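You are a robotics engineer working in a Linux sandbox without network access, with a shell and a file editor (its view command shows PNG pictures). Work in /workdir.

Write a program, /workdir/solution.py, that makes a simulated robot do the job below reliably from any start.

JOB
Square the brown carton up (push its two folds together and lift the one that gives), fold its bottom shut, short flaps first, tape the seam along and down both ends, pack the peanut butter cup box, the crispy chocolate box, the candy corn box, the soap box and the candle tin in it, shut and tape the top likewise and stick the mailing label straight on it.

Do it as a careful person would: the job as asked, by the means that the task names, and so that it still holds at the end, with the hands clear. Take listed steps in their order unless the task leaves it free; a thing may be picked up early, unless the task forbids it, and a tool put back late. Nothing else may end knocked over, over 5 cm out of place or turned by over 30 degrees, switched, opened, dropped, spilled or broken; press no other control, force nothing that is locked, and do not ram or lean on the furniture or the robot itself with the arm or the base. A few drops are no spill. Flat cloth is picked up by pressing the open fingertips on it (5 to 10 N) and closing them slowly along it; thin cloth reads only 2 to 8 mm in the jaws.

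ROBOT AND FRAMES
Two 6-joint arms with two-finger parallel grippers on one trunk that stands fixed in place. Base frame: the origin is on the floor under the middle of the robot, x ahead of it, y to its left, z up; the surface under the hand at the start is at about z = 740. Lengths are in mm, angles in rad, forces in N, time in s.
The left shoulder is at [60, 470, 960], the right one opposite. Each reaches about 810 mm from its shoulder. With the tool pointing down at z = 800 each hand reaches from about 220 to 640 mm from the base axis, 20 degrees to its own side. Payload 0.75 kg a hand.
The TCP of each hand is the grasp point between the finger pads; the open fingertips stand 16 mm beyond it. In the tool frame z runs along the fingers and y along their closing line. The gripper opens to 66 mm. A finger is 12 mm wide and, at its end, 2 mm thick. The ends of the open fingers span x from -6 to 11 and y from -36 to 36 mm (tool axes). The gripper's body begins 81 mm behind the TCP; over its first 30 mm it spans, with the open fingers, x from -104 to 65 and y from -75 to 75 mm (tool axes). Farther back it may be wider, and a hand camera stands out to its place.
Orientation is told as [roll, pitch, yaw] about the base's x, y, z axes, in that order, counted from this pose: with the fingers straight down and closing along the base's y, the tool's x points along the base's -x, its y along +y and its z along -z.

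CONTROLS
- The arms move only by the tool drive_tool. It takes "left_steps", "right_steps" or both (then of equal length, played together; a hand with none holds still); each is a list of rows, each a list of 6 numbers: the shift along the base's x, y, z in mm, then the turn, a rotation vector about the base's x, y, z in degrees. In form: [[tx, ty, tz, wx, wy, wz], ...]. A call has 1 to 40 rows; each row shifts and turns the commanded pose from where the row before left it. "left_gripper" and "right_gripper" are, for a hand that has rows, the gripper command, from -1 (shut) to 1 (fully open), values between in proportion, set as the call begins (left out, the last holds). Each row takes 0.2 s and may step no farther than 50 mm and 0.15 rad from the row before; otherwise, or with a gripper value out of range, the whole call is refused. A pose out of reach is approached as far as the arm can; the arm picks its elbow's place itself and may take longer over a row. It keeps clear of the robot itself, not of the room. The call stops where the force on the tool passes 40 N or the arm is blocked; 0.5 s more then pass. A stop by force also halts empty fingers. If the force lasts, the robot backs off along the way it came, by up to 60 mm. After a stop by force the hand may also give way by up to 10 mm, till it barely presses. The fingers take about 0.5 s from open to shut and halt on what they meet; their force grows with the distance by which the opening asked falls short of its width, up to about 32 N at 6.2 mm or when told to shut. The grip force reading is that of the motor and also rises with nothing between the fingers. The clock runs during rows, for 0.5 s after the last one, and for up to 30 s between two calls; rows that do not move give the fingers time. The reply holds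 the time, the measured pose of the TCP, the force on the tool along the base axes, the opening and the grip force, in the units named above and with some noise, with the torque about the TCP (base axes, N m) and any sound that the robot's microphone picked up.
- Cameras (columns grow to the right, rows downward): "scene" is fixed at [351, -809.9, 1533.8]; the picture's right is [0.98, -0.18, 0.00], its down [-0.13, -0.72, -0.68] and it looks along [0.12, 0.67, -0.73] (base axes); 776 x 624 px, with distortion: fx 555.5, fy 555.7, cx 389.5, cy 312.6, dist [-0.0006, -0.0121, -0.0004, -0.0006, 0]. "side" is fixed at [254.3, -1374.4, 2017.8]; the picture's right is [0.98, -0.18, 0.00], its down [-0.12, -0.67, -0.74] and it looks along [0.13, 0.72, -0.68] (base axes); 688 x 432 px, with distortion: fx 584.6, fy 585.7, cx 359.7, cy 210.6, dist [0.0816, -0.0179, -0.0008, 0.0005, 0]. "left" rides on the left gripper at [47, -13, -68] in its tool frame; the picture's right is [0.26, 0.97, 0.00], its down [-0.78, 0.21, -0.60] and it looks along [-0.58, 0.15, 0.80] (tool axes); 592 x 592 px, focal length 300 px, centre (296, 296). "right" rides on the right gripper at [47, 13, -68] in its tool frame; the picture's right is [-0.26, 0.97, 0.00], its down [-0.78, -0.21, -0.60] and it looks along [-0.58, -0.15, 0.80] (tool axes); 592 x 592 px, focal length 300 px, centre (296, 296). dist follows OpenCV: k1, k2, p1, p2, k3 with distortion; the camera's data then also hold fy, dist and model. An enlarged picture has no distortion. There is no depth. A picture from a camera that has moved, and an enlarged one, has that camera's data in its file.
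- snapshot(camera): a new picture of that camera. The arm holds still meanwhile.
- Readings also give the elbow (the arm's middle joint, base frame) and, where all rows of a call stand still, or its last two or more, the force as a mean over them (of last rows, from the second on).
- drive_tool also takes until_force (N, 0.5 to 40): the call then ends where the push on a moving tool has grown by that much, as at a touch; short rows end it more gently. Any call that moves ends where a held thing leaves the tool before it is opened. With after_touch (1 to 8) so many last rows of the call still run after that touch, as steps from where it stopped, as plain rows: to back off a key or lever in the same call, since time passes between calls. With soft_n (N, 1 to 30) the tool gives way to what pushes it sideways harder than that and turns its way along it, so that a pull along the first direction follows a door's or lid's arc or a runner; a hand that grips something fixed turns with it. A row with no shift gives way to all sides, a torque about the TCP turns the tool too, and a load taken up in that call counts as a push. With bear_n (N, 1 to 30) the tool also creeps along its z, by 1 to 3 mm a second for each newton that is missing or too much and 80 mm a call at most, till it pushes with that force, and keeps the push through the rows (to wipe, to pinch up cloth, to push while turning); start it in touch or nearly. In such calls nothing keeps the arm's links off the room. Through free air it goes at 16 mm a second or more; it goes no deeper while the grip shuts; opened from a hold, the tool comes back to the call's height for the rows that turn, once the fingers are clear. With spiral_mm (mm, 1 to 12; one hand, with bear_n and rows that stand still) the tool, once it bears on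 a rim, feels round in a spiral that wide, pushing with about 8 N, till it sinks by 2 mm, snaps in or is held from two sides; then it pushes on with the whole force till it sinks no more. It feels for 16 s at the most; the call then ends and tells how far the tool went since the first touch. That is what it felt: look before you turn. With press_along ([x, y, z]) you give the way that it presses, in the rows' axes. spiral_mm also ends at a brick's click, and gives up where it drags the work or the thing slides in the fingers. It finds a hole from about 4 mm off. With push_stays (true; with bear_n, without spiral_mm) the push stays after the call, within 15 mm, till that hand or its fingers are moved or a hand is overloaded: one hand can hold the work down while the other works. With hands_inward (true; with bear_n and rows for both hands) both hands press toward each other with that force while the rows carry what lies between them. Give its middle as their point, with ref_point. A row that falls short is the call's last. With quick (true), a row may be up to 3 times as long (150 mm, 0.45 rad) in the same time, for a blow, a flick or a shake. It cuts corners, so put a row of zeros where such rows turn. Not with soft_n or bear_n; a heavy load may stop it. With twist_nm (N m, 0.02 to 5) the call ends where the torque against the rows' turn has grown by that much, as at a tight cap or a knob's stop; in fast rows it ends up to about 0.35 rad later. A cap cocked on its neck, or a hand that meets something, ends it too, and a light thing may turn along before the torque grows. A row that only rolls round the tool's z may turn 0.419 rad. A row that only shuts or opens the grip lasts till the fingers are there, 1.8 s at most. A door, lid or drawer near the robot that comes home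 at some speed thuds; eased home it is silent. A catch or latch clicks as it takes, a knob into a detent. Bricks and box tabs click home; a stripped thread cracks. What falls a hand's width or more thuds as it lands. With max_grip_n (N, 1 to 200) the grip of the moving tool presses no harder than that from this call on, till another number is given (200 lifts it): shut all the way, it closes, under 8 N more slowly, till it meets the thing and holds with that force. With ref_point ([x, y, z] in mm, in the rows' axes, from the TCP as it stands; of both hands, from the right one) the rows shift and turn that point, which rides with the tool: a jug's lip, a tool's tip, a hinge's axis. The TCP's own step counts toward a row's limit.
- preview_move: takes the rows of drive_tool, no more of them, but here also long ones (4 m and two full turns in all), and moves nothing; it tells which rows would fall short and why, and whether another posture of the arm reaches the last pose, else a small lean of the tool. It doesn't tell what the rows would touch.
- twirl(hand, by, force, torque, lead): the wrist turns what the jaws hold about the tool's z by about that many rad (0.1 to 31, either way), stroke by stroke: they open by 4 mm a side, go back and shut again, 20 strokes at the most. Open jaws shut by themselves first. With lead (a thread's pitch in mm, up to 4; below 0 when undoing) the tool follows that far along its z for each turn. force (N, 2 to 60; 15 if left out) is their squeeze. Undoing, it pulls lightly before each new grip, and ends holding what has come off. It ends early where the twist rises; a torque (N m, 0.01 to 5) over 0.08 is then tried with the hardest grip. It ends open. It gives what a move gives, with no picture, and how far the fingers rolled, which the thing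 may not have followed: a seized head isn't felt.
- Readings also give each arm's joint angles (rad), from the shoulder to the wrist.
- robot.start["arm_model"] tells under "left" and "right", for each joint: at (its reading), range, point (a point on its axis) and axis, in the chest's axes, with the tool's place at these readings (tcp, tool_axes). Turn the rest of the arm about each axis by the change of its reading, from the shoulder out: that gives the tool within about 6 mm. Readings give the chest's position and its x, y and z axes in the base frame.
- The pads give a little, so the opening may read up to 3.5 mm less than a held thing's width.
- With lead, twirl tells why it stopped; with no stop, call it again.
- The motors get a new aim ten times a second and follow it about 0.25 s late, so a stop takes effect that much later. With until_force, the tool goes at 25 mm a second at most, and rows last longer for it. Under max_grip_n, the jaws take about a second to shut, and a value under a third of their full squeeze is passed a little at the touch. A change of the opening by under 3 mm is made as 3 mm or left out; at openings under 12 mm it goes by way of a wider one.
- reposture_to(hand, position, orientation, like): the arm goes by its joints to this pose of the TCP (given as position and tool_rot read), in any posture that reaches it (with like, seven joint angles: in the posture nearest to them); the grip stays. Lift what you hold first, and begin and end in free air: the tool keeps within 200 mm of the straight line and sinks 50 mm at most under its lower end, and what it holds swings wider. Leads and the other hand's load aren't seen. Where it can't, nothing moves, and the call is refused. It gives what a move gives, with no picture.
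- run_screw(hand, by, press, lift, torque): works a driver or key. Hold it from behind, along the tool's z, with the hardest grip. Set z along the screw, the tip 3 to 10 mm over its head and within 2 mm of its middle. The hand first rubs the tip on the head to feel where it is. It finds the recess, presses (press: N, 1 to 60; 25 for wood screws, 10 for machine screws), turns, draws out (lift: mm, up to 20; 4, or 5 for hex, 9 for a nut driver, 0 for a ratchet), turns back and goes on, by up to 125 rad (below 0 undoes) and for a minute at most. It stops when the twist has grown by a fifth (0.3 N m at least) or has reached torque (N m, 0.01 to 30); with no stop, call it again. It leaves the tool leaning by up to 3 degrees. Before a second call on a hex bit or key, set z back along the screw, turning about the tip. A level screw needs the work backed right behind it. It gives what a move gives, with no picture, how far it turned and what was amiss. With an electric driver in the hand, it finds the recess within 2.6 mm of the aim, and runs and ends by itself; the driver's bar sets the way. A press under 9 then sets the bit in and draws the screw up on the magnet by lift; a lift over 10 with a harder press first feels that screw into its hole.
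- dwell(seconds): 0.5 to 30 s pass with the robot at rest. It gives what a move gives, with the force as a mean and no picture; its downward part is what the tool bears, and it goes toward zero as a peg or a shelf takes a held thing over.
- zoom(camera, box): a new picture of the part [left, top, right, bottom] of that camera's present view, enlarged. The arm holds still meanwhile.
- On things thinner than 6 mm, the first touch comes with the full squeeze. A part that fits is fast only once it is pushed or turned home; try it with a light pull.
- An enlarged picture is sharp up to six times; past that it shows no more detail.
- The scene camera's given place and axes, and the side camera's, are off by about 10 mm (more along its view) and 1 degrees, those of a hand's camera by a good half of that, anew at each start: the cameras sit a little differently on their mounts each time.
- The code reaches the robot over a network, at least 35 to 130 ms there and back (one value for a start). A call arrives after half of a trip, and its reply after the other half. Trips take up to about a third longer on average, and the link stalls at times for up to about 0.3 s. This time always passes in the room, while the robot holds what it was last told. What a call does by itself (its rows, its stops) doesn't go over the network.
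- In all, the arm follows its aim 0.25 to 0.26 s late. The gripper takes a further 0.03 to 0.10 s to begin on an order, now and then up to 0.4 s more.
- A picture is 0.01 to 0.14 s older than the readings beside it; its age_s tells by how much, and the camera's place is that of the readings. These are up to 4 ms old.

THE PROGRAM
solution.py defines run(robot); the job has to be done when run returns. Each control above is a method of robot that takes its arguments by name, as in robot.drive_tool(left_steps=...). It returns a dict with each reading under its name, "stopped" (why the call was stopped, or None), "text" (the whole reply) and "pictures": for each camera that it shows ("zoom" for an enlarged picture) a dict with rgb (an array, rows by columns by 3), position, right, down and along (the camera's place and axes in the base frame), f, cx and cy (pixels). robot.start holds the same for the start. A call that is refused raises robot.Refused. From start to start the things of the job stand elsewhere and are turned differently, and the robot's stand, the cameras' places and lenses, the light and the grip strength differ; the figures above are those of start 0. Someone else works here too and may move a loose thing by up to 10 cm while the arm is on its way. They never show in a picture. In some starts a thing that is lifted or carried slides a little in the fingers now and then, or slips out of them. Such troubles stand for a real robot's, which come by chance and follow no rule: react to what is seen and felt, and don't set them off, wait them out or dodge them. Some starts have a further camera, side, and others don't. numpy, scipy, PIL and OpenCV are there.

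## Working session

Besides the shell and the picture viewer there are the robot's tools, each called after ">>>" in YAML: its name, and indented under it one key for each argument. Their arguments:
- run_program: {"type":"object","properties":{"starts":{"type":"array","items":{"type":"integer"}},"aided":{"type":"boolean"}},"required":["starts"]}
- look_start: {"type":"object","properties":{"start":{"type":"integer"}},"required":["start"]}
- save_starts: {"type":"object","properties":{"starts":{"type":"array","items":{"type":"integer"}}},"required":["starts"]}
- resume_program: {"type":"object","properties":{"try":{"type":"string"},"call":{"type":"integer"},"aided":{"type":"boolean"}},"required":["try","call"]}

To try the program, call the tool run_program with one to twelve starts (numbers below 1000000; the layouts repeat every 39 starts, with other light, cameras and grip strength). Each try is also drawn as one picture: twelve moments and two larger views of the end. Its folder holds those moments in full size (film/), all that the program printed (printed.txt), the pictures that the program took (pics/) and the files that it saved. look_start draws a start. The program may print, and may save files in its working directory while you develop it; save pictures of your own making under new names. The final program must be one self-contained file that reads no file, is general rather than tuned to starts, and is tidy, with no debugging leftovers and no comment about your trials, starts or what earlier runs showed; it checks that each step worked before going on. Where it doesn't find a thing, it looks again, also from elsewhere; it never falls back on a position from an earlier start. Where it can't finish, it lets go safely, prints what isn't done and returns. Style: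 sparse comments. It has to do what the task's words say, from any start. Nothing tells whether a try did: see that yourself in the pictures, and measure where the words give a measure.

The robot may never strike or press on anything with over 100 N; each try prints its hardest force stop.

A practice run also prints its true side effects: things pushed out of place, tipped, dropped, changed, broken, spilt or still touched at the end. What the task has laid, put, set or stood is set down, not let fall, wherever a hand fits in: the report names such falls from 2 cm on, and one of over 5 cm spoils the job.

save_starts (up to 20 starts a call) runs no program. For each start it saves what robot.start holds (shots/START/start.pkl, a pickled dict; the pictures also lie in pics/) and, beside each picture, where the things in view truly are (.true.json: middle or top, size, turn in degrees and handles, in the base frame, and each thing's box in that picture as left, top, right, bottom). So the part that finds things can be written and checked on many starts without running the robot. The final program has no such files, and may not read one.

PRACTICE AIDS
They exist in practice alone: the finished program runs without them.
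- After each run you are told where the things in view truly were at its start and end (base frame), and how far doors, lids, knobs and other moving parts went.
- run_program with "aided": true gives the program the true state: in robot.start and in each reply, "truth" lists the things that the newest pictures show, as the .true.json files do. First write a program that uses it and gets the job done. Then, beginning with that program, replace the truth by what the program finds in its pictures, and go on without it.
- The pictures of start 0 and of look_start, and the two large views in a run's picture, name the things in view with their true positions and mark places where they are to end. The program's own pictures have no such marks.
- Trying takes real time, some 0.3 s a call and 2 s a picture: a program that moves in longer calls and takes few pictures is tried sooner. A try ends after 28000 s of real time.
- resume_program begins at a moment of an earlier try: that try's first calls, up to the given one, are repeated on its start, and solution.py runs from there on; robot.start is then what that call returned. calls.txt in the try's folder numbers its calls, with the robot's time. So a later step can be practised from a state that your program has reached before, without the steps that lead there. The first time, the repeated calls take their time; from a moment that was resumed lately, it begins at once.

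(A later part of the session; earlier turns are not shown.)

```bash
cd /workdir && cat src/c2_vision.py src/c3_models.py src/e2_finding.py
```

```text
# ---------------------------------------------------------------- cameras

# Logarithms of red to green, blue to green and brightness, each less that of the table.
PALETTE = {'wood': (0, 0, 0), 'grey': (-0.18, 0.27, 0), 'white': (-0.2, 0.33, 0.55), 'dark': (-0.19, 0.37, -0.9),
           'orange': (0.44, -0.42, -0.3), 'teal': (-0.9, 0.26, -0.55), 'green': (-0.31, 0.11, 0.21),
           'yellow': (-0.01, -1.03, -0.17), 'purple': (-0.04, 0.72, -0.3)}
FINGERTIP = vec([-1, 33, 15.1], [9, 33, 15.1], [9, 34.5, 15.1], [-1, 34.5, 15.1])


def tints(rgb):
    r, g, b = np.moveaxis(np.log(np.float32(rgb) + 10), -1, 0)
    return np.stack([r - g, b - g, (r + g + b) / 3], -1)


def sample(image, at):
    """The image's values at these pixels; zero outside it."""
    return cv2.remap(image, np.float32(at.real), np.float32(at.imag), cv2.INTER_LINEAR)


class View:
    """A picture of a hand's camera, with the joint angles at which it was taken. Pixels are complex numbers."""

    def __init__(self, arm, picture):
        self.hand, self.rgb, self.opening = arm.hand, picture['rgb'], arm.opening
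        self.f, self.middle = picture['f'], complex(picture['cx'] - 0.5, picture['cy'] - 0.5)
        axes = Rotation.from_matrix(np.column_stack([picture[k] for k in ('right', 'down', 'along')])).as_matrix()
        tool = placed(vec(*picture['position']), axes @ MOUNT_AXES[self.hand].T, point=MOUNT_AT[self.hand])
        self.angles = inverse(self.hand, tool, arm.angles)
        self.adjust(arm.true)

    def adjust(self, true):
        self.tool = true.forward(self.angles + true.offsets)
        self.eye = self.tool @ true.mount

    def within(self, frame):
        """The same picture, with the camera's pose told in another frame."""
        view = copy.copy(self)
        view.eye = frame.reverse @ self.eye
        return view

    def pixels(self, x, y, z):
        return (x + 1j * y) / np.maximum(z, 1) * self.f + self.middle

    def project(self, points):
        return self.pixels(*np.moveaxis((points - self.eye.p) @ self.eye.R, -1, 0))

    def rays(self, pixels):
        """Directions in the camera's own axes."""
        d = (pixels - self.middle) / self.f
        return np.column_stack([d.real, d.imag, np.ones(len(d))]) / np.hypot(abs(d), 1)[:, None]

    def prepare(self, fingers, wood):
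        """Works out the picture's lines at five scales, as harmonics of their direction, and its colours."""
        self.free = 1 - np.float32(cv2.dilate(fingers, np.ones((9, 9)))) * (self.opening > 60)
        self.tints, self.likenesses = tints(cv2.pyrDown(self.rgb)) - wood, {}
        smooth = cv2.GaussianBlur(np.log(np.float32(self.rgb) + 16), (0, 0), 1)
        slopes = (((cv2.Sobel(smooth, -1, 1, 0) + 1j * cv2.Sobel(smooth, -1, 0, 1)) / 8) ** 2).mean(2)
        strength, across = np.sqrt(abs(slopes)), np.exp(0.5j * np.angle(slopes))
        grid = np.add.outer(1j * np.arange(slopes.shape[0]), np.arange(slopes.shape[1]))
        crest = (strength >= sample(strength, grid + across)) & (strength > sample(strength, grid - across))
        floor = 0.004 + np.minimum(cv2.GaussianBlur(strength, (0, 0), 9), 0.03)
        weight = crest * self.free * np.clip((strength - floor) / 0.016, 0, 1)
        lines = np.complex64(np.dstack([-weight * across ** 2, weight * across ** 4])).view(np.float32)
        self.lines = [2.5 * cv2.GaussianBlur(lines, (0, 0), 1)]
        for _ in range(4):
            self.lines.append(2 * cv2.pyrDown(self.lines[-1]))
        return self

    def line_at(self, at, way, level=0):
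        """Near 1 where a line runs that way through the pixel."""
        turn, lines = (way + 1e-9) / (way + 1e-9).conj(), sample(self.lines[level], at / 2 ** level).view(np.complex64)
        return np.clip((lines[..., 0] / turn + lines[..., 1] / turn ** 2).real / 2, -0.2, 1)

    def colour_at(self, at, colour):
        """Near 1 where the pixel is more like that colour than like the others."""
        if not self.likenesses:
            odds = {name: np.exp(-(((self.tints - tint) / (0.15, 0.2, 0.42)) ** 2).sum(2) / (1 + 2 * norm(tint[:2]) ** 2))
                    for name, tint in PALETTE.items()}
            total = sum(odds.values()) + 0.002
            self.likenesses = {name: np.float32(self.free[::2, ::2] * odd / total) for name, odd in odds.items()}
        return sample(self.likenesses[colour], at / 2)


def fingers_in(views):
    """Where the open fingers are in the pictures of one hand: they stay dark in nearly all of them."""
    bright = np.sort([view.rgb.max(2) for view in views], axis=0)[-2]
    return cv2.medianBlur(np.uint8(bright < 0.45 * np.percentile(bright, 75)), 5)


def wood_in(views, fingers):
    """The colour of the table's middle, as one hand's camera shows it."""
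    points = np.stack(np.meshgrid(np.arange(380, 620, 8), np.arange(-200, 200, 8), TABLE), -1).reshape(1, -1, 3)
    found = [sample(view.rgb, view.project(points))[sample(1 - fingers, view.project(points)) > 0] for view in views]
    return np.median(tints(np.concatenate(found)), axis=0)


def match_misfit(views, fingers):
    """A function that gives, in pixels, how far the views disagree on the points that they have in common."""
    sift, found, rows = cv2.SIFT_create(1200, contrastThreshold=0.02), [], []
    for view in views:
        mask = 1 - cv2.dilate(fingers[view.hand], np.ones((11, 11)))
        points, looks = sift.detectAndCompute(cv2.cvtColor(view.rgb, cv2.COLOR_RGB2GRAY), mask)
        found.append((view.rays(np.array([complex(*point.pt) for point in points])), looks))
    for (i, (rays_a, a)), (j, (rays_b, b)) in itertools.combinations(enumerate(found), 2):
        rows += [np.r_[i, j, rays_a[best.queryIdx], rays_b[best.trainIdx]]
                 for best, second in cv2.BFMatcher().knnMatch(a, b, k=2) if best.distance < 0.7 * second.distance]
    rows = np.array(rows)
    i, j = rows[:, :2].astype(int).T

    def misfit():
        C, R = np.array([view.eye.p for view in views]), np.array([view.eye.R for view in views])
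        a, b = np.einsum('nij,nj->ni', R[i], rows[:, 2:5]), np.einsum('nij,nj->ni', R[j], rows[:, 5:])
        normal_a, normal_b = np.cross(C[j] - C[i], a), np.cross(C[j] - C[i], b)
        return views[0].f * (normal_a * b).sum(1) / np.sqrt((normal_a ** 2 + normal_b ** 2).sum(1))
    return misfit


def fingertip_misfit(view, fingers, side):
    """A function that gives, in pixels, how far a fingertip's outline lies from where it is expected."""
    def corners(back=ZERO):
        return view.project(view.tool.p + ((FINGERTIP + back) * (1, side, 1)) @ view.tool.R.T)
    way = corners().mean() - corners(vec(-4, 7, -36)).mean()
    ways = way / abs(way) * np.exp(1j * np.radians([-45, -15, 15, 45]))
    dark = np.argwhere(fingers) @ (1j, 1)
    extent = (dark[abs(dark - corners().mean()) < 75, None] / ways).real.max(0)
    return lambda: (corners()[:, None] / ways).real.max(0) - extent


def outline_misfit(view, model, place):
    """A function that gives, in pixels, how far the thing's edges lie from the picture's lines when it is shifted."""
    edges = model.seen_edges(place.local(view.eye.p))[::2]
    if not len(edges):
        return lambda shift: []
    at, ahead = view.project(place.world(edges)).T
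    across, offsets = 1j * (ahead - at) / (abs(ahead - at) + 1e-9), np.arange(-4, 4.1, 0.25)
    strength = view.line_at(at[:, None] + across[:, None] * offsets, (ahead - at)[:, None])
    best = (strength * np.exp(-offsets ** 2 / 24)).argmax(1)
    keep = (strength[np.arange(len(best)), best] > 0.55) & (abs(offsets[best]) < 4)
    points, at, across = edges[keep, 0], (at + across * offsets[best])[keep], across[keep]
    return lambda shift: ((view.project(Place(*(place.values + shift)).world(points)) - at) / across).real


def calibrated(views, fingers, start, things=()):
    """Calibrations that make the views agree with each other, with the fingertips and with the (model, place) given."""
    matched = match_misfit(views, fingers)
    tips = [fingertip_misfit(next(view for view in views if view.hand == h), fingers[h], side)
            for h in HANDS for side in (1, -1)]

    def adjust(x):
        true = {h: Calibration(h, errors) for h, errors in zip(HANDS, np.split(x[:36], 2))}
        for view in views:
            view.adjust(true[view.hand])
        return true, x[36:].reshape(-1, 3)

    def misfit(x):
        shifts = adjust(x)[1] - before
        return np.concatenate([matched()] + [outline(shifts[k]) for k, outline in outlines])

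    x = np.r_[start['left'].errors, start['right'].errors, np.zeros(3 * len(things))]
    for scale in (2, 1.5, 1, 0.7, 0.5, 0.5) if things else (20, 12, 6, 3, 1.5, 1, 0.7, 0.5):
        before = adjust(x)[1]
        outlines = [(k, outline_misfit(view, model, Place(*(place.values + before[k]))))
                    for k, (model, place) in enumerate(things) for view in views]
        weight = 0.5 / scale / (1 + (misfit(x) / scale) ** 2)
        x = least_squares(lambda x: np.r_[misfit(x) * weight, x[:36], x[36:] / 100, np.ravel([tip() for tip in tips])],
                          x, max_nfev=4).x
    true = adjust(x)[0]
    if (abs(matched()) < 1).sum() < 200:
        raise Trouble('the pictures of the hands do not agree')
    return true


# ---------------------------------------------------------------- models, and how they fit the pictures

class Block:
    def __init__(self, centre, half, axes=np.eye(3)):
        self.centre, self.half, self.axes = vec(*centre), vec(*half), axes

    def edges(self):
        """Points along the edges, each with a second one that gives the direction."""
        found = []
        for k in np.flatnonzero(self.half > 5):
            along = np.roll(vec(1, 0, 0), k) * self.half
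            count = int(np.ceil(self.half[k] / 4))
            line = ((np.arange(count) * 2 + 1) / count - 1)[:, None] * along
            corners = np.roll(vec([0, 1, 1], [0, 1, -1], [0, -1, 1], [0, -1, -1]), k, 1) * self.half
            points = (corners[:, None] + line).reshape(-1, 3)
            found.append(np.stack([points, points + unit(along)], 1))
        return self.centre + np.concatenate(found) @ self.axes.T

    def hides(self, points, eye):
        start, way = (eye - self.centre) @ self.axes, (points - eye) @ self.axes + 1e-9
        a, b = (0.3 - self.half - start) / way, (self.half - 0.3 - start) / way
        enters, leaves = np.minimum(a, b).max(1), np.maximum(a, b).min(1)
        return (enters < leaves) & (enters < 1) & (leaves > 0)

    def top(self, share=0.75):
        """Points spread over the upper face."""
        grid = [(x, y, 1) for x in np.linspace(-share, share, 5) for y in np.linspace(-share, share, 3)]
        return self.centre + (np.array(grid) * self.half) @ self.axes.T


def circle(centre, radius):
    angles = steps(0, 360, 460 / radius)[1:, None] + vec(0, 1)
    return vec(*centre) + radius * np.stack([cos(angles), sin(angles), 0 * angles], -1)


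class Model:
    """A thing's blocks, further edges and coloured spots, in its own axes."""

    def __init__(self, blocks=(), edges=(), **spots):
        self.blocks, self.spots = blocks, spots
        self.edges = np.concatenate([block.edges() for block in blocks] + list(edges))
        self.radius = np.sqrt((self.edges[:, 0, :2] ** 2).sum(1).mean())

    def seen_edges(self, eye):
        hidden = [block.hides(self.edges[:, 0], eye) for block in self.blocks]
        return self.edges[~np.any(hidden + [np.zeros(len(self.edges), bool)], 0)]


def evidence(views, model, places, blur, thin=1):
    """For each place (x, y, yaw): how many of the model's points the pictures bear out, and how many are in view."""
    found, seen = np.zeros((2, len(places)))
    c, s, zero = cos(places[:, 2]), sin(places[:, 2]), np.zeros(len(places))
    moves = np.array([[c, -s, zero, places[:, 0]], [s, c, zero, places[:, 1]], [zero, zero, zero + 1, zero]])
    for view in views:
        eye = Place(*places.mean(0)).local(view.eye.p)
        camera = np.float32(view.eye.R.T @ (moves.transpose(2, 0, 1) - view.eye.p[:, None] * (0, 0, 0, 1)))

        def pixels(points):
            return view.pixels(*(camera[..., :3] @ np.float32(points.T) + camera[..., 3:]).transpose(1, 0, 2))
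        edges = model.seen_edges(eye)[::thin]
        if len(edges):
            at = pixels(edges[:, 0])
            level = int(np.clip(np.log2(blur * view.f / norm(edges[:, 0].mean(0) - eye)) + 0.5, 0, 4))
            found += view.line_at(at, pixels(edges[:, 1]) - at, level).sum(1)
            seen += sample(view.free, at).sum(1)
        for colour, points in model.spots.items():
            weight = max(2, 2 * blur - 2) / thin
            found += weight * view.colour_at(pixels(points), colour).sum(1)
            seen += weight * sample(view.free, pixels(points)).sum(1)
    return found, seen


def merit(views, model, places, blur, thin=1):
    found, seen = evidence(views, model, np.reshape(places, (-1, 3)), blur, thin)
    return found - 0.2 * seen


def support(views, model, place):
    """The share of the model that the pictures bear out."""
    found, seen = evidence(views, model, place.values[None], 1.5)
    return found[0] / max(seen[0], 0.4 * len(model.edges))


def around(values, reach, turn, step, radius):
    spans = [step * np.arange(-int(r / step), int(r / step) + 1) for r in (reach, reach, np.radians(turn) * radius)]
    return values + np.stack(np.meshgrid(*spans), -1).reshape(-1, 3) * (1, 1, np.degrees(1 / radius))


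def refined(views, model, values, step, turning=True):
    while step > 0.4:
        step /= 2
        places = around(values, 2.01 * step, np.degrees(2.01 * step / model.radius) * turning, step, model.radius)
        values = places[merit(views, model, places, max(step, 1)).argmax()]
    return values


def search(views, model, guess, reach, turn, tries=3):
    """The place within reach and turn of the guess that the pictures bear out best."""
    step = np.clip(reach / 4, 4, 10)
    places = around(guess.values, reach, turn, step, model.radius)
    parts = np.array_split(places, len(places) // 3000 + 1)
    merits = np.concatenate([merit(views, model, part, 0.8 * step, 1 + len(model.edges) // 150) for part in parts])
    results = []
    for _ in range(tries):
        best = places[merits.argmax()]
        results.append(refined(views, model, best, step, turn > 0))
        merits[norm((places - best) * (1, 1, np.radians(model.radius)), axis=1) < 2.5 * step] = -np.inf
    return Place(*max(results, key=lambda values: merit(views, model, values, 1)[0]))


def best_value(views, make, place, values, blur):
    """The value for which the model that is made from it fits best."""
    return max(values, key=lambda value: merit(views, make(value), place.values, blur)[0])


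FLAPS = list(itertools.product(('short', 'long'), HANDS))


def carton_model(shape, slant, angles):
    """The twelve plates; the angles are those of the flaps at the upper or the near end."""
    standing, blocks = shape in RIM, []
    turn = np.eye(3) if standing else rot(Y, -90)
    centre = Z * (RIM[shape] - HALF_DEPTH if standing else TABLE + 4 + 85 * sin(slant))
    skew, other_end = vec(sin(slant), -cos(slant), 0), 90 * (shape in ('on its side', 'upright'))
    for kind, hand in FLAPS:
        s = SIDE[hand]
        along, middle, outward, half, hinge = ((Y, 85 * s * skew, s * X, 120, HALF_DEPTH) if kind == 'long' else
                                               (skew, 120 * s * Y, s * cross(Z, skew), 85, HALF_DEPTH - 4))
        middle = middle + SKIN * outward
        plates = [(middle, Z, half, HALF_DEPTH)]
        for end, angle in ((1, angles.get((kind, hand), 0)), (-1, other_end)):
            way = end * cos(angle) * Z - sin(angle) * outward
            plates.append((middle + end * hinge * Z + FLAP / 2 * way, way, half - 2, FLAP / 2))
        blocks += [Block(centre + turn @ at, (width, length, SKIN), turn @ np.column_stack([along, way, cross(along, way)]))
                   for at, way, width, length in plates]
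    return Model(blocks)


def treat_model(treat, level):
    block = Block((0, 0, level + treat.height / 2), vec(treat.length, treat.width, treat.height) / 2)
    if treat.length == treat.width:
        return Model(edges=[circle((0, 0, level + treat.height), treat.width / 2)], **{treat.colour: block.top(0.6)})
    return Model([block], **{treat.colour: block.top()})


def board_model(half):
    block = Block((0, 0, BOARD - 3), (*half, 3))
    return Model([block], grey=block.top(0.9))


def label_model():
    label, feeder = Block((0, 0, LABEL_Z), (*vec(*LABEL) / 2, 0.4)), Block((26, 0, 783), (59, 60, 37))
    margin = [(x, y, LABEL_Z) for x in (-20, 10, 40, 70) for y in (-50, 50)] + [(72, 0, LABEL_Z)]
    return Model([label, feeder], white=label.top(), dark=np.array(margin))


def table_edge_model():
    return Model(edges=[Block((0, 0, TABLE), (0, 450, 0)).edges()[::4]])


def gun_model():
    handle, face = Block((-230, 33, GUN_Z), (64, 10, 14)), ROLL_AT + (GUN_Z + 24) * Z
    return Model([handle], [circle(face, ROLL), circle(face, 37.5), circle(face * Z + Z, ROLLER - 0.5)],
                 orange=circle(face, 46)[::2, 0], dark=np.r_[handle.top()[1::3], circle(face, 26)[::2, 0]])


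# ---------------------------------------------------------------- finding things

def found(views, model, guess, reach, turn, name, least=0.4):
    place = search(views, model, guess, reach, turn)
    if support(views, model, place) < least:
        raise Trouble(f'the {name} is not to be seen')
    return place


def things_in(views):
    """The model and the place of each thing on the table."""
    things = {}

    def find(name, hands, model, guess, reach, turn, least=0.4):
        shown = [view for view in views if view.hand in hands]
        things[name] = model, found(shown, model, guess, reach, turn, name, least)
        return things[name][1]
    find('carton', HANDS, carton_model('flat', 2, {}), Place(480, 0, 0), 220, 42, 0.3)
    treats = [find(treat.name, ['left'], treat_model(treat, BOARD), Place(520, 400, 0), 330,
                   90 * (treat.length > treat.width)) for treat in TREATS]
    find('treat board', ['left'], board_model(TREAT_BOARD), Place(*np.mean([p.c[:2] for p in treats], 0), 0), 100, 90, 0.3)
    gun = find('tape gun', ['right'], gun_model(), Place(620, -380, 0), 260, 50)
    find('label', ['right'], label_model(), Place(500, -450, 0), 260, 50)
    find('tool board', ['right'], board_model(TOOL_BOARD), gun.moved(-140), 100, 20, 0.3)
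    find("table's edge", HANDS, table_edge_model(), Place(260, 0, 0), 100, 25)
    return things
```

```bash
cd /workdir && cat src/d_paths.py src/e_plan.py
```

```text
# ---------------------------------------------------------------- poses

GRIPPER_BODY = vec([65, 12, -96], [65, -12, -96], [25, 75, -100], [25, -75, -100], [-113, 0, -140], [35, 0, -200])


def leaning(heading, lean, roll=0):
    """Fingers down, the wrist leaning toward a heading; unrolled, the hand's camera is on the low side."""
    return rot(Z, heading) @ rot(Y, lean) @ FORWARD @ rot(Z, roll)


def bearing(v):
    return np.degrees(np.arctan2(v[1], v[0]))


def strain(hand, pose, loads=()):
    """Above zero, the pose is near the end of what the arm can do; roughly in mm."""
    q, body = inverse(hand, pose), pose.p + GRIPPER_BODY @ pose.R.T
    return max(stretch(hand, pose) - 575, 200 * (0.15 - joint_room(q)), 100 * (0.3 - q[4]),
               400 * (shoulder_moment(hand, q, loads) - 1.47),
               PLATFORM_EDGE + 6 - body[body[:, 2] < PLATFORM_TOP + 6, 0].min(initial=1000))


def easiest(cost, choices):
    """The first choice that costs nothing, else the cheapest."""
    costs = []
    for choice in choices:
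        costs.append(cost(choice))
        if costs[-1] <= 0:
            return choice
    return choices[int(np.argmin(costs))]


def reachable(hand, make, choices):
    return make(easiest(lambda choice: strain(hand, make(choice)), choices))


def both(make, values):
    return by_hand(lambda h: [make(h, value) for value in values])


def raised(hand, pose, z):
    """The pose lifted till the fingertips are at z, and drawn toward the shoulder where that is out of reach."""
    pose = Pose(pose.p + max(0, z - pose.at(TIP)[2]) * Z, pose.R)
    inward = (SHOULDER[hand] - pose.at(-WRIST * Z)) * (1, 1, 0)
    return pose + 1.15 * max(0, stretch(hand, pose) - 580) * unit(inward)


def watching(hand, target, heading, distance, height):
    """The pose that shows a target in the part of the picture that the fingers leave free."""
    R = leaning(heading + 5 * SIDE[hand], np.degrees(np.arctan2(distance, height - target[2])) - 13)
    return placed(vec(*target[:2], height) + distance * rot(Z, heading) @ X, R, point=MOUNT_AT[hand])


def lookout(hand, place, top, turn=0):
    heading = bearing(SHOULDER[hand] - place.at()) + (turn - 12) * SIDE[hand]
    target, height = place.at(z=(TABLE + top) / 2), max(1060, top + 165)
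    return reachable(hand, lambda distance: watching(hand, target, heading, distance, height), (250, 275, 300, 325))


def station(hand, index):
    """Poses that show the whole table from differing postures."""
    x, y, z, about_x, about_y, about_z = [(400, 330, 1010, 0, 0, 0), (420, 400, 960, -28, 12, -35),
                                          (430, 190, 970, -25, -18, -10), (350, 260, 1050, 18, -10, -55),
                                          (470, 250, 950, 10, 15, 25), (400, 150, 1030, -35, -5, -60)][index]
    s = SIDE[hand]
    return Pose(vec(x, s * y, z), rot(Z, s * about_z) @ from_rotvec(np.radians([s * about_x, about_y, 0])) @ DOWN)


SQUEEZE = [10, 20, 40, 60, 90, 115], [16, 11, 8, 7, 4.5, 1]


def on_flat(hand, flat, above=0, force=0):
    return flat.tip((0, 110 * SIDE[hand], 752 + above), leaning(90 * SIDE[hand], 33), -force * Z)


def backing(flat, angle, gap=0, above=0, force=1):
    """The shut left fingers at the fold that stays on the table, while the walls stand at that angle."""
    push = -np.interp(angle, *SQUEEZE) * Y + np.interp(angle, [14, 28], [1, 0]) * vec(0, 2.5, -4)
    return flat.tip((0, HALF_FLAT + 3 * sin(angle) + gap, np.interp(angle, [20, 32, 90], [742, 744, 749]) + above),
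                    rot(X, -np.interp(angle, [40, 85], [30, 46])) @ DOWN, force * push, vec(4, -2, 16))


def raising(flat, angle, gap=0, above=0, force=1):
    """One right fingertip in the hinge of the fold that gives, the other one over the upper wall."""
    p = -4, -36 - 170 * cos(angle) - gap, 741.5 + 170 * sin(angle) + above
    down = np.interp(angle, [10, 26, 45, 80, 90, 135], [0, 1.5, 3.5, 5, 10, 9])
    R = rot(X, 9) @ rot(Y, -np.interp(angle, [25, 70], [0, 28])) @ DOWN
    return flat.tip(p, R, force * (np.interp(angle, *SQUEEZE) * Y - down * Z), vec(8, -33, 16))


PINCHES = [(26, 25, 0), (21, 25, 0), (16, 25, 0), (11, 25, 0), (7, 25, 0), (7, 12, 4), (7, 0, 8)]


def pinching(hand, box, depth, style, angle=0, lift=0, out=0):
    """On the near short flaps of the lying carton, tipped up by that angle; it reaches depth beyond its middle."""
    tilt, height, splay = style
    tilt = 25 if out and not angle else tilt
    R, bend = box.R @ rot(Y, angle), rot(Z, -splay * SIDE[hand] * angle / 90)
    centre = box.at(z=TABLE + depth * sin(angle) + (HALF_N + SKIN) * cos(angle) + lift)
    axes = R @ bend @ leaning(180, 90 - tilt)
    return placed(centre + R @ (vec(-47, HALF_T * SIDE[hand], height) - 36 * bend @ X) - out * axes[:, 2], axes)


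def clamping(hand, box, angle=0, lift=0, out=0, force=0):
    """On the end walls of the carton that stands bottom up, tipped away from the robot by that angle."""
    s, R = SIDE[hand], box.R @ rot(Y, angle)
    centre = box.at(z=TABLE + (HALF_DEPTH + FLAP) * cos(angle) + (HALF_N + SKIN) * sin(angle) + lift)
    return placed(centre + R @ vec(-55, s * (HALF_T + SKIN + out), 9), R @ leaning(90 * s, 90), R @ (-s * force * Y))


def on_short_flap(hand, box, rim, angle, out=0):
    s, radius = SIDE[hand], 52
    normal = vec(0, s * cos(angle), sin(angle))
    p = vec(0, s * (HALF_T - radius * sin(angle)), rim - 4 + radius * cos(angle)) + (4 + out) * normal
    force = 0 if out else np.interp(angle, [0, 15, 90, 150], [0, 1.5, 3, 3.5])
    return box.tip(p, leaning(90 * s, min(45, 154 - angle), 180), -force * normal)


def bracing(box, rim, angle, out=0, gap=8, side=0):
    """One left finger on the short flap, the other one outside the far long wall."""
    pose = on_short_flap('left', box, rim, angle, out)
    return placed(pose.at(TIP) + (HALF_N + SKIN - 33 + gap) * box.n, box.R @ leaning(90, 62), pose.F - side * box.n)


def flap_force(angle):
    return np.interp(angle, [0, 8, 90], [0, 3.5, 4])


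def on_long_flap(hand, box, rim, angle, out=0, press=0, t=None, side=0):
    s = SIDE[hand]

    def make(heading, angle):
        normal, radius = vec(s * cos(angle), 0, sin(angle)), 68 - angle / 12
        p = vec(s * (HALF_N - radius * sin(angle)), t or 18 * s, rim + radius * cos(angle)) + (3 + out) * normal
        force = 0 if out else press + flap_force(angle)
        return box.tip(p, leaning(heading, 47), -force * normal - s * side * X)
    headings = range(70, 125, 5) if hand == 'left' else range(-150, -180, -5)
    return make(easiest(lambda heading: max(strain(hand, make(heading, a)) for a in (0, 90)), headings), angle)


def caging(hand, box, rim, out=0, above=0):
    """The open fingers on either side of the corner that is nearest to the hand's shoulder."""
    s = SIDE[hand]

    def make(choice):
        angle, lean = choice
        middle = vec(HALF_N + SKIN - 33 * sin(angle), HALF_T + SKIN - 33 * cos(angle))
        p = s * (middle + (out + 6) * vec(cos(angle), sin(angle)))
        return box.tip((*p, rim - 20 + above), leaning(angle + 90 - 90 * s, lean))
    return reachable(hand, make, [(45, 15), (50, 22), (55, 29), (60, 36), (65, 43), (68, 50)])


def straddling(box, rim, above=0, force=0):
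    return box.tip((0, 70, rim + SKIN + above), leaning(90, 30), -force * Z)


def steadying(box, rim, above=0, force=0):
    def make(choice):
        return box.tip((60, choice[0], rim + SKIN + above), leaning(choice[1], 40), -force * Z)
    return reachable('left', make, [(0, 15), (0, 30), (10, 40), (20, 45)])


class Grasp:
    """Where the tape gun is in the right hand: its roller and its axes, in tool axes."""
    ON_HANDLE = Pose(vec(-184, 33, -9), rot(Y, -38) @ DOWN @ rot(Z, 180))

    def __init__(self, pivot=8, slide=ZERO):
        self.pivot, self.slide = pivot, slide
        self.R = rot(Y, -pivot) @ self.ON_HANDLE.R.T
        self.roller = slide - self.R @ self.ON_HANDLE.p
        self.loads = [(-4.5 * Z, self.roller + self.R @ vec(-112, 45, 0))]

    def rolling(self, box, t, z, lean, force=ZERO):
        """The roller in the seam's plane, the handle leaning ahead."""
        gun = rot(X, -lean) @ np.column_stack([-Z, -Y, -X])
        return box.tip((0, t, z), gun @ self.R.T, force, self.roller)

    def lying(self, gun, above=0):
        """The gun on its side; the hand is canted round the handle, which keeps the wrist from straightening."""
        def make(cant):
            handle = self.ON_HANDLE.p
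            return gun.tip(handle + (GUN_Z + above) * Z, rot(X, -cant) @ self.R.T, point=self.roller + self.R @ handle)

        def wrist_turn(cant):
            return 3.65 - inverse('right', make(cant) + -above * Z)[3] % (2 * np.pi)
        return make(easiest(wrist_turn, range(0, 18, 2)) + 0.15 * above)


def holding(treat, base, R, lean):
    """On a treat whose underside has its middle at base."""
    return placed(base + R @ vec(-treat.offset, 0, treat.height - 16), R @ leaning(0, lean))


def stowing(treat, box, t, z):
    """The treat is rolled, so that the gripper's body stays in the middle of the opening."""
    s, roll = np.sign(treat.n), 18
    base = box.at(treat.n + 2 * s, t, z + treat.width / 2 * sin(roll))
    return holding(treat, base, box.R @ rot(Y, -roll * s) @ rot(Z, 90), treat.lean)


def holding_label(place, z, back=0, rise=0):
    """The label's near third between the fingertips, bent up by 30 degrees; place and z are those of the flat label."""
    return place.tip((-40 - back, 0, z + 12 + rise), rot(Y, 30) @ rot(Z, -40) @ aim(X, x=Y))


def patting(place, z, along, above=0, force=0):
    def make(lean, above=20, force=0):
        return place.tip((along, 0, z + above), leaning(0, lean), -force * Z)
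    return make(easiest(lambda lean: strain('left', make(lean)), range(30, 51, 4)), above, force)


# ---------------------------------------------------------------- where to work

def best_place(wishes, start):
    """The place near the given one at which the wishes, each above zero where unmet, are met best."""
    def misfit(x):
        return norm(np.r_[np.maximum(wishes(Place(*x)), 0), 0.04 * (x - start.values) * (1, 1, 3)])
    x = start.values
    for size in (30, 12):
        simplex = x + size * vec([0, 0, 0], [1, 0, 0], [0, 1, 0], [0, 0, 0.25])
        x = minimize(misfit, x, method='Nelder-Mead', options=dict(initial_simplex=simplex, xatol=1, fatol=0.2)).x
    return Place(*x)


def strains(poses):
    return [strain(h, pose) for h in HANDS for pose in poses[h]]


def pinch_style(spot, depth):
    return easiest(lambda style: max(strain(h, pinching(h, spot, depth, style, 90, 12)) for h in HANDS), PINCHES)


def tape_track(top):
    """The roller's t, z and the handle's lean: up the first end, along the seam and down the other end."""
    wall, z = HALF_T + SKIN + ROLLER, top + ROLLER
    return ([(-wall, top - drop, -18) for drop in (50, 35, 20, 6)],
            [(t, z, np.interp(t, [-112, -55, 116], [-4, 15, 42])) for t in (-112, -85, -55, -20, 15, 50, 80, 116)],
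            [(wall, top - drop, 51) for drop in (9, 23, 38, 54)])


class Bench:
    """What is known of the table and of the things on it."""

    def __init__(self, edge, boards, gun, label, treats):
        self.edge, self.boards, self.gun, self.label, self.treats = edge, boards, gun, label, treats

    def treat_outlines(self, but=None):
        return [(place, (t.length / 2, t.width / 2)) for t, place in self.treats.items() if t is not but]

    def crowding(self, place, half, overhang, margin=12):
        corners = place.corners(half)
        others = self.boards + self.treat_outlines() + [(self.gun.moved(-141, 50), (153, 62))]
        return [2 * excess for excess in [-overhang - self.edge.local(corners)[:, 0].min(),
                                          max(margin - apart(place, half, *other) for other in others)]]

    def room_to_stand(self, box, overhang):
        corners = box.corners(FOOTPRINT)
        return self.crowding(box, FOOTPRINT, overhang) + [2 * (PLATFORM_EDGE + 8 - corners[:, 0].min()),
                                                          (-8 - self.edge.local(corners)[:, 0].min()) / 10]

    def room_to_pinch(self, box, depth, spot):
        style = pinch_style(spot, depth)
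        corners = box.corners((HALF_DEPTH + FLAP, HALF_T))
        return [PLATFORM_EDGE + 8 - corners[:, 0].min()] + strains(
            both(lambda h, out: pinching(h, box, depth, style, out=out), (0, 62)))

    def room_to_fold(self, box, rim):
        return (strains(both(lambda h, angle: on_short_flap(h, box, rim, angle), (0, 150)))
                + strains(both(lambda h, angle: on_long_flap(h, box, rim, angle), (0,)))
                + strains(both(lambda h, out: caging(h, box, rim, out), (0,))))

    def room_to_set_down(self, box, depth):
        style = pinch_style(box, depth)
        return strains(both(lambda h, out: pinching(h, box, depth, style, 90, 12, out), (0,)))

    def middle(self, yaw=0):
        return Place(385, 0, yaw)

    def shift_for_tube(self, flat, spot):
        return np.clip(flat.at(0, 85)[1] - spot.c[1], 80, 170)

    def spot_for_flat(self, flat, spot):
        def wishes(flat):
            shift, fingers = self.shift_for_tube(flat, spot), (50, HALF_FLAT + 24)
            return (self.crowding(flat, (HALF_OPEN, HALF_FLAT), 70, 3) + self.crowding(flat, fingers, 70, 0)
                    + [2 * (ROLL - flat.moved(0, -HALF_FLAT - 30).gap((52, 30), self.gun.at(*ROLL_AT)))]
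                    + [max(-apart(flat, (42, HALF_FLAT + 85), *other) for other in self.treat_outlines())]
                    + [strain('left', backing(flat, 2)), strain('left', backing(flat.moved(0, -shift), 90))]
                    + [strain('right', raising(flat, 2)), strain('right', raising(flat.moved(0, -shift), 137))]
                    + self.room_to_pinch(flat.moved(0, 85 - shift), HALF_DEPTH + FLAP, spot))
        if max(wishes(flat)) <= 4:
            return flat
        return best_place(wishes, Place(425, flat.c[1], 0))

    def spot_for_bottom(self):
        return best_place(lambda box: self.room_to_stand(box, 30) + self.room_to_fold(box, RIM['bottom up'])
                          + self.room_to_set_down(box, HALF_DEPTH + FLAP), self.middle())

    def spot_for_taping(self, now, rim):
        grasp, (first_end, seam, second_end) = Grasp(10), tape_track(rim + SKIN)
        track = [(-148, *first_end[0][1:]), seam[0], seam[2], (144, *second_end[0][1:]), second_end[-1]]

        def wishes(box):
            return (self.room_to_stand(box, 65) + self.room_to_stand(now.toward(box, 0.6), 80)
                    + [1.5 * strain('right', grasp.rolling(box, *point), grasp.loads) for point in track]
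                    + [strain('left', straddling(box, rim)), strain('left', steadying(box, rim))]
                    + strains(both(lambda h, out: caging(h, box, rim, out), (0,))))
        return best_place(wishes, self.middle(54))

    def spot_for_lying(self, spot):
        def wishes(box):
            return (self.crowding(box, (HALF_DEPTH + SKIN, HALF_T), 10) + self.crowding(box.moved(-43), (94, 124), 110)
                    + self.room_to_pinch(box, HALF_DEPTH + SKIN, spot)
                    + strains(both(lambda h, out: clamping(h, box, 90, out=out), (0,))))
        return best_place(wishes, Place(max(425, spot.c[0]), spot.c[1], 0))

    def spot_for_packing(self):
        def wishes(box):
            return (self.room_to_stand(box, 45) + self.room_to_fold(box, RIM['upright'])
                    + self.room_to_set_down(box, HALF_DEPTH + SKIN)
                    + [strain('left', stowing(treat, box, 42, 940)) for treat in TREATS[:2]]
                    + [122 - min(box.gap(FOOTPRINT, place.at()) for place in self.treats.values())])
        return best_place(wishes, self.middle())

    def spot_for_treat(self, treat, box):
        """A free and level place within easy reach of the left hand."""
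        def cost(place):
            half = (treat.length / 2 + 5, 62)
            own = (treat.length / 2, treat.width / 2)
            return max([5 - self.edge.local(place.corners(own))[:, 0].min(), 40 - apart(place, half, box, FOOTPRINT)]
                       + [-apart(place, half, *other) for other in self.treat_outlines(but=treat)]
                       + [min(4 - apart(place, own, *board), 4 + board[0].gap(board[1], place.corners(own)).max())
                          for board in self.boards])
        start = self.treats[treat]
        places = [Place(x, y, bearing(SHOULDER['left'] - vec(x, y, 0)))
                  for x in range(300, 600, 15) for y in range(200, 620, 15)
                  if norm(SHOULDER['left'][:2] - (x, y)) < 540]
        return easiest(cost, sorted(places, key=lambda place: norm(place.c - start.c)))

    def level(self, place):
        return BOARD if any(board.gap(half, place.at()) < 0 for board, half in self.boards) else TABLE
```

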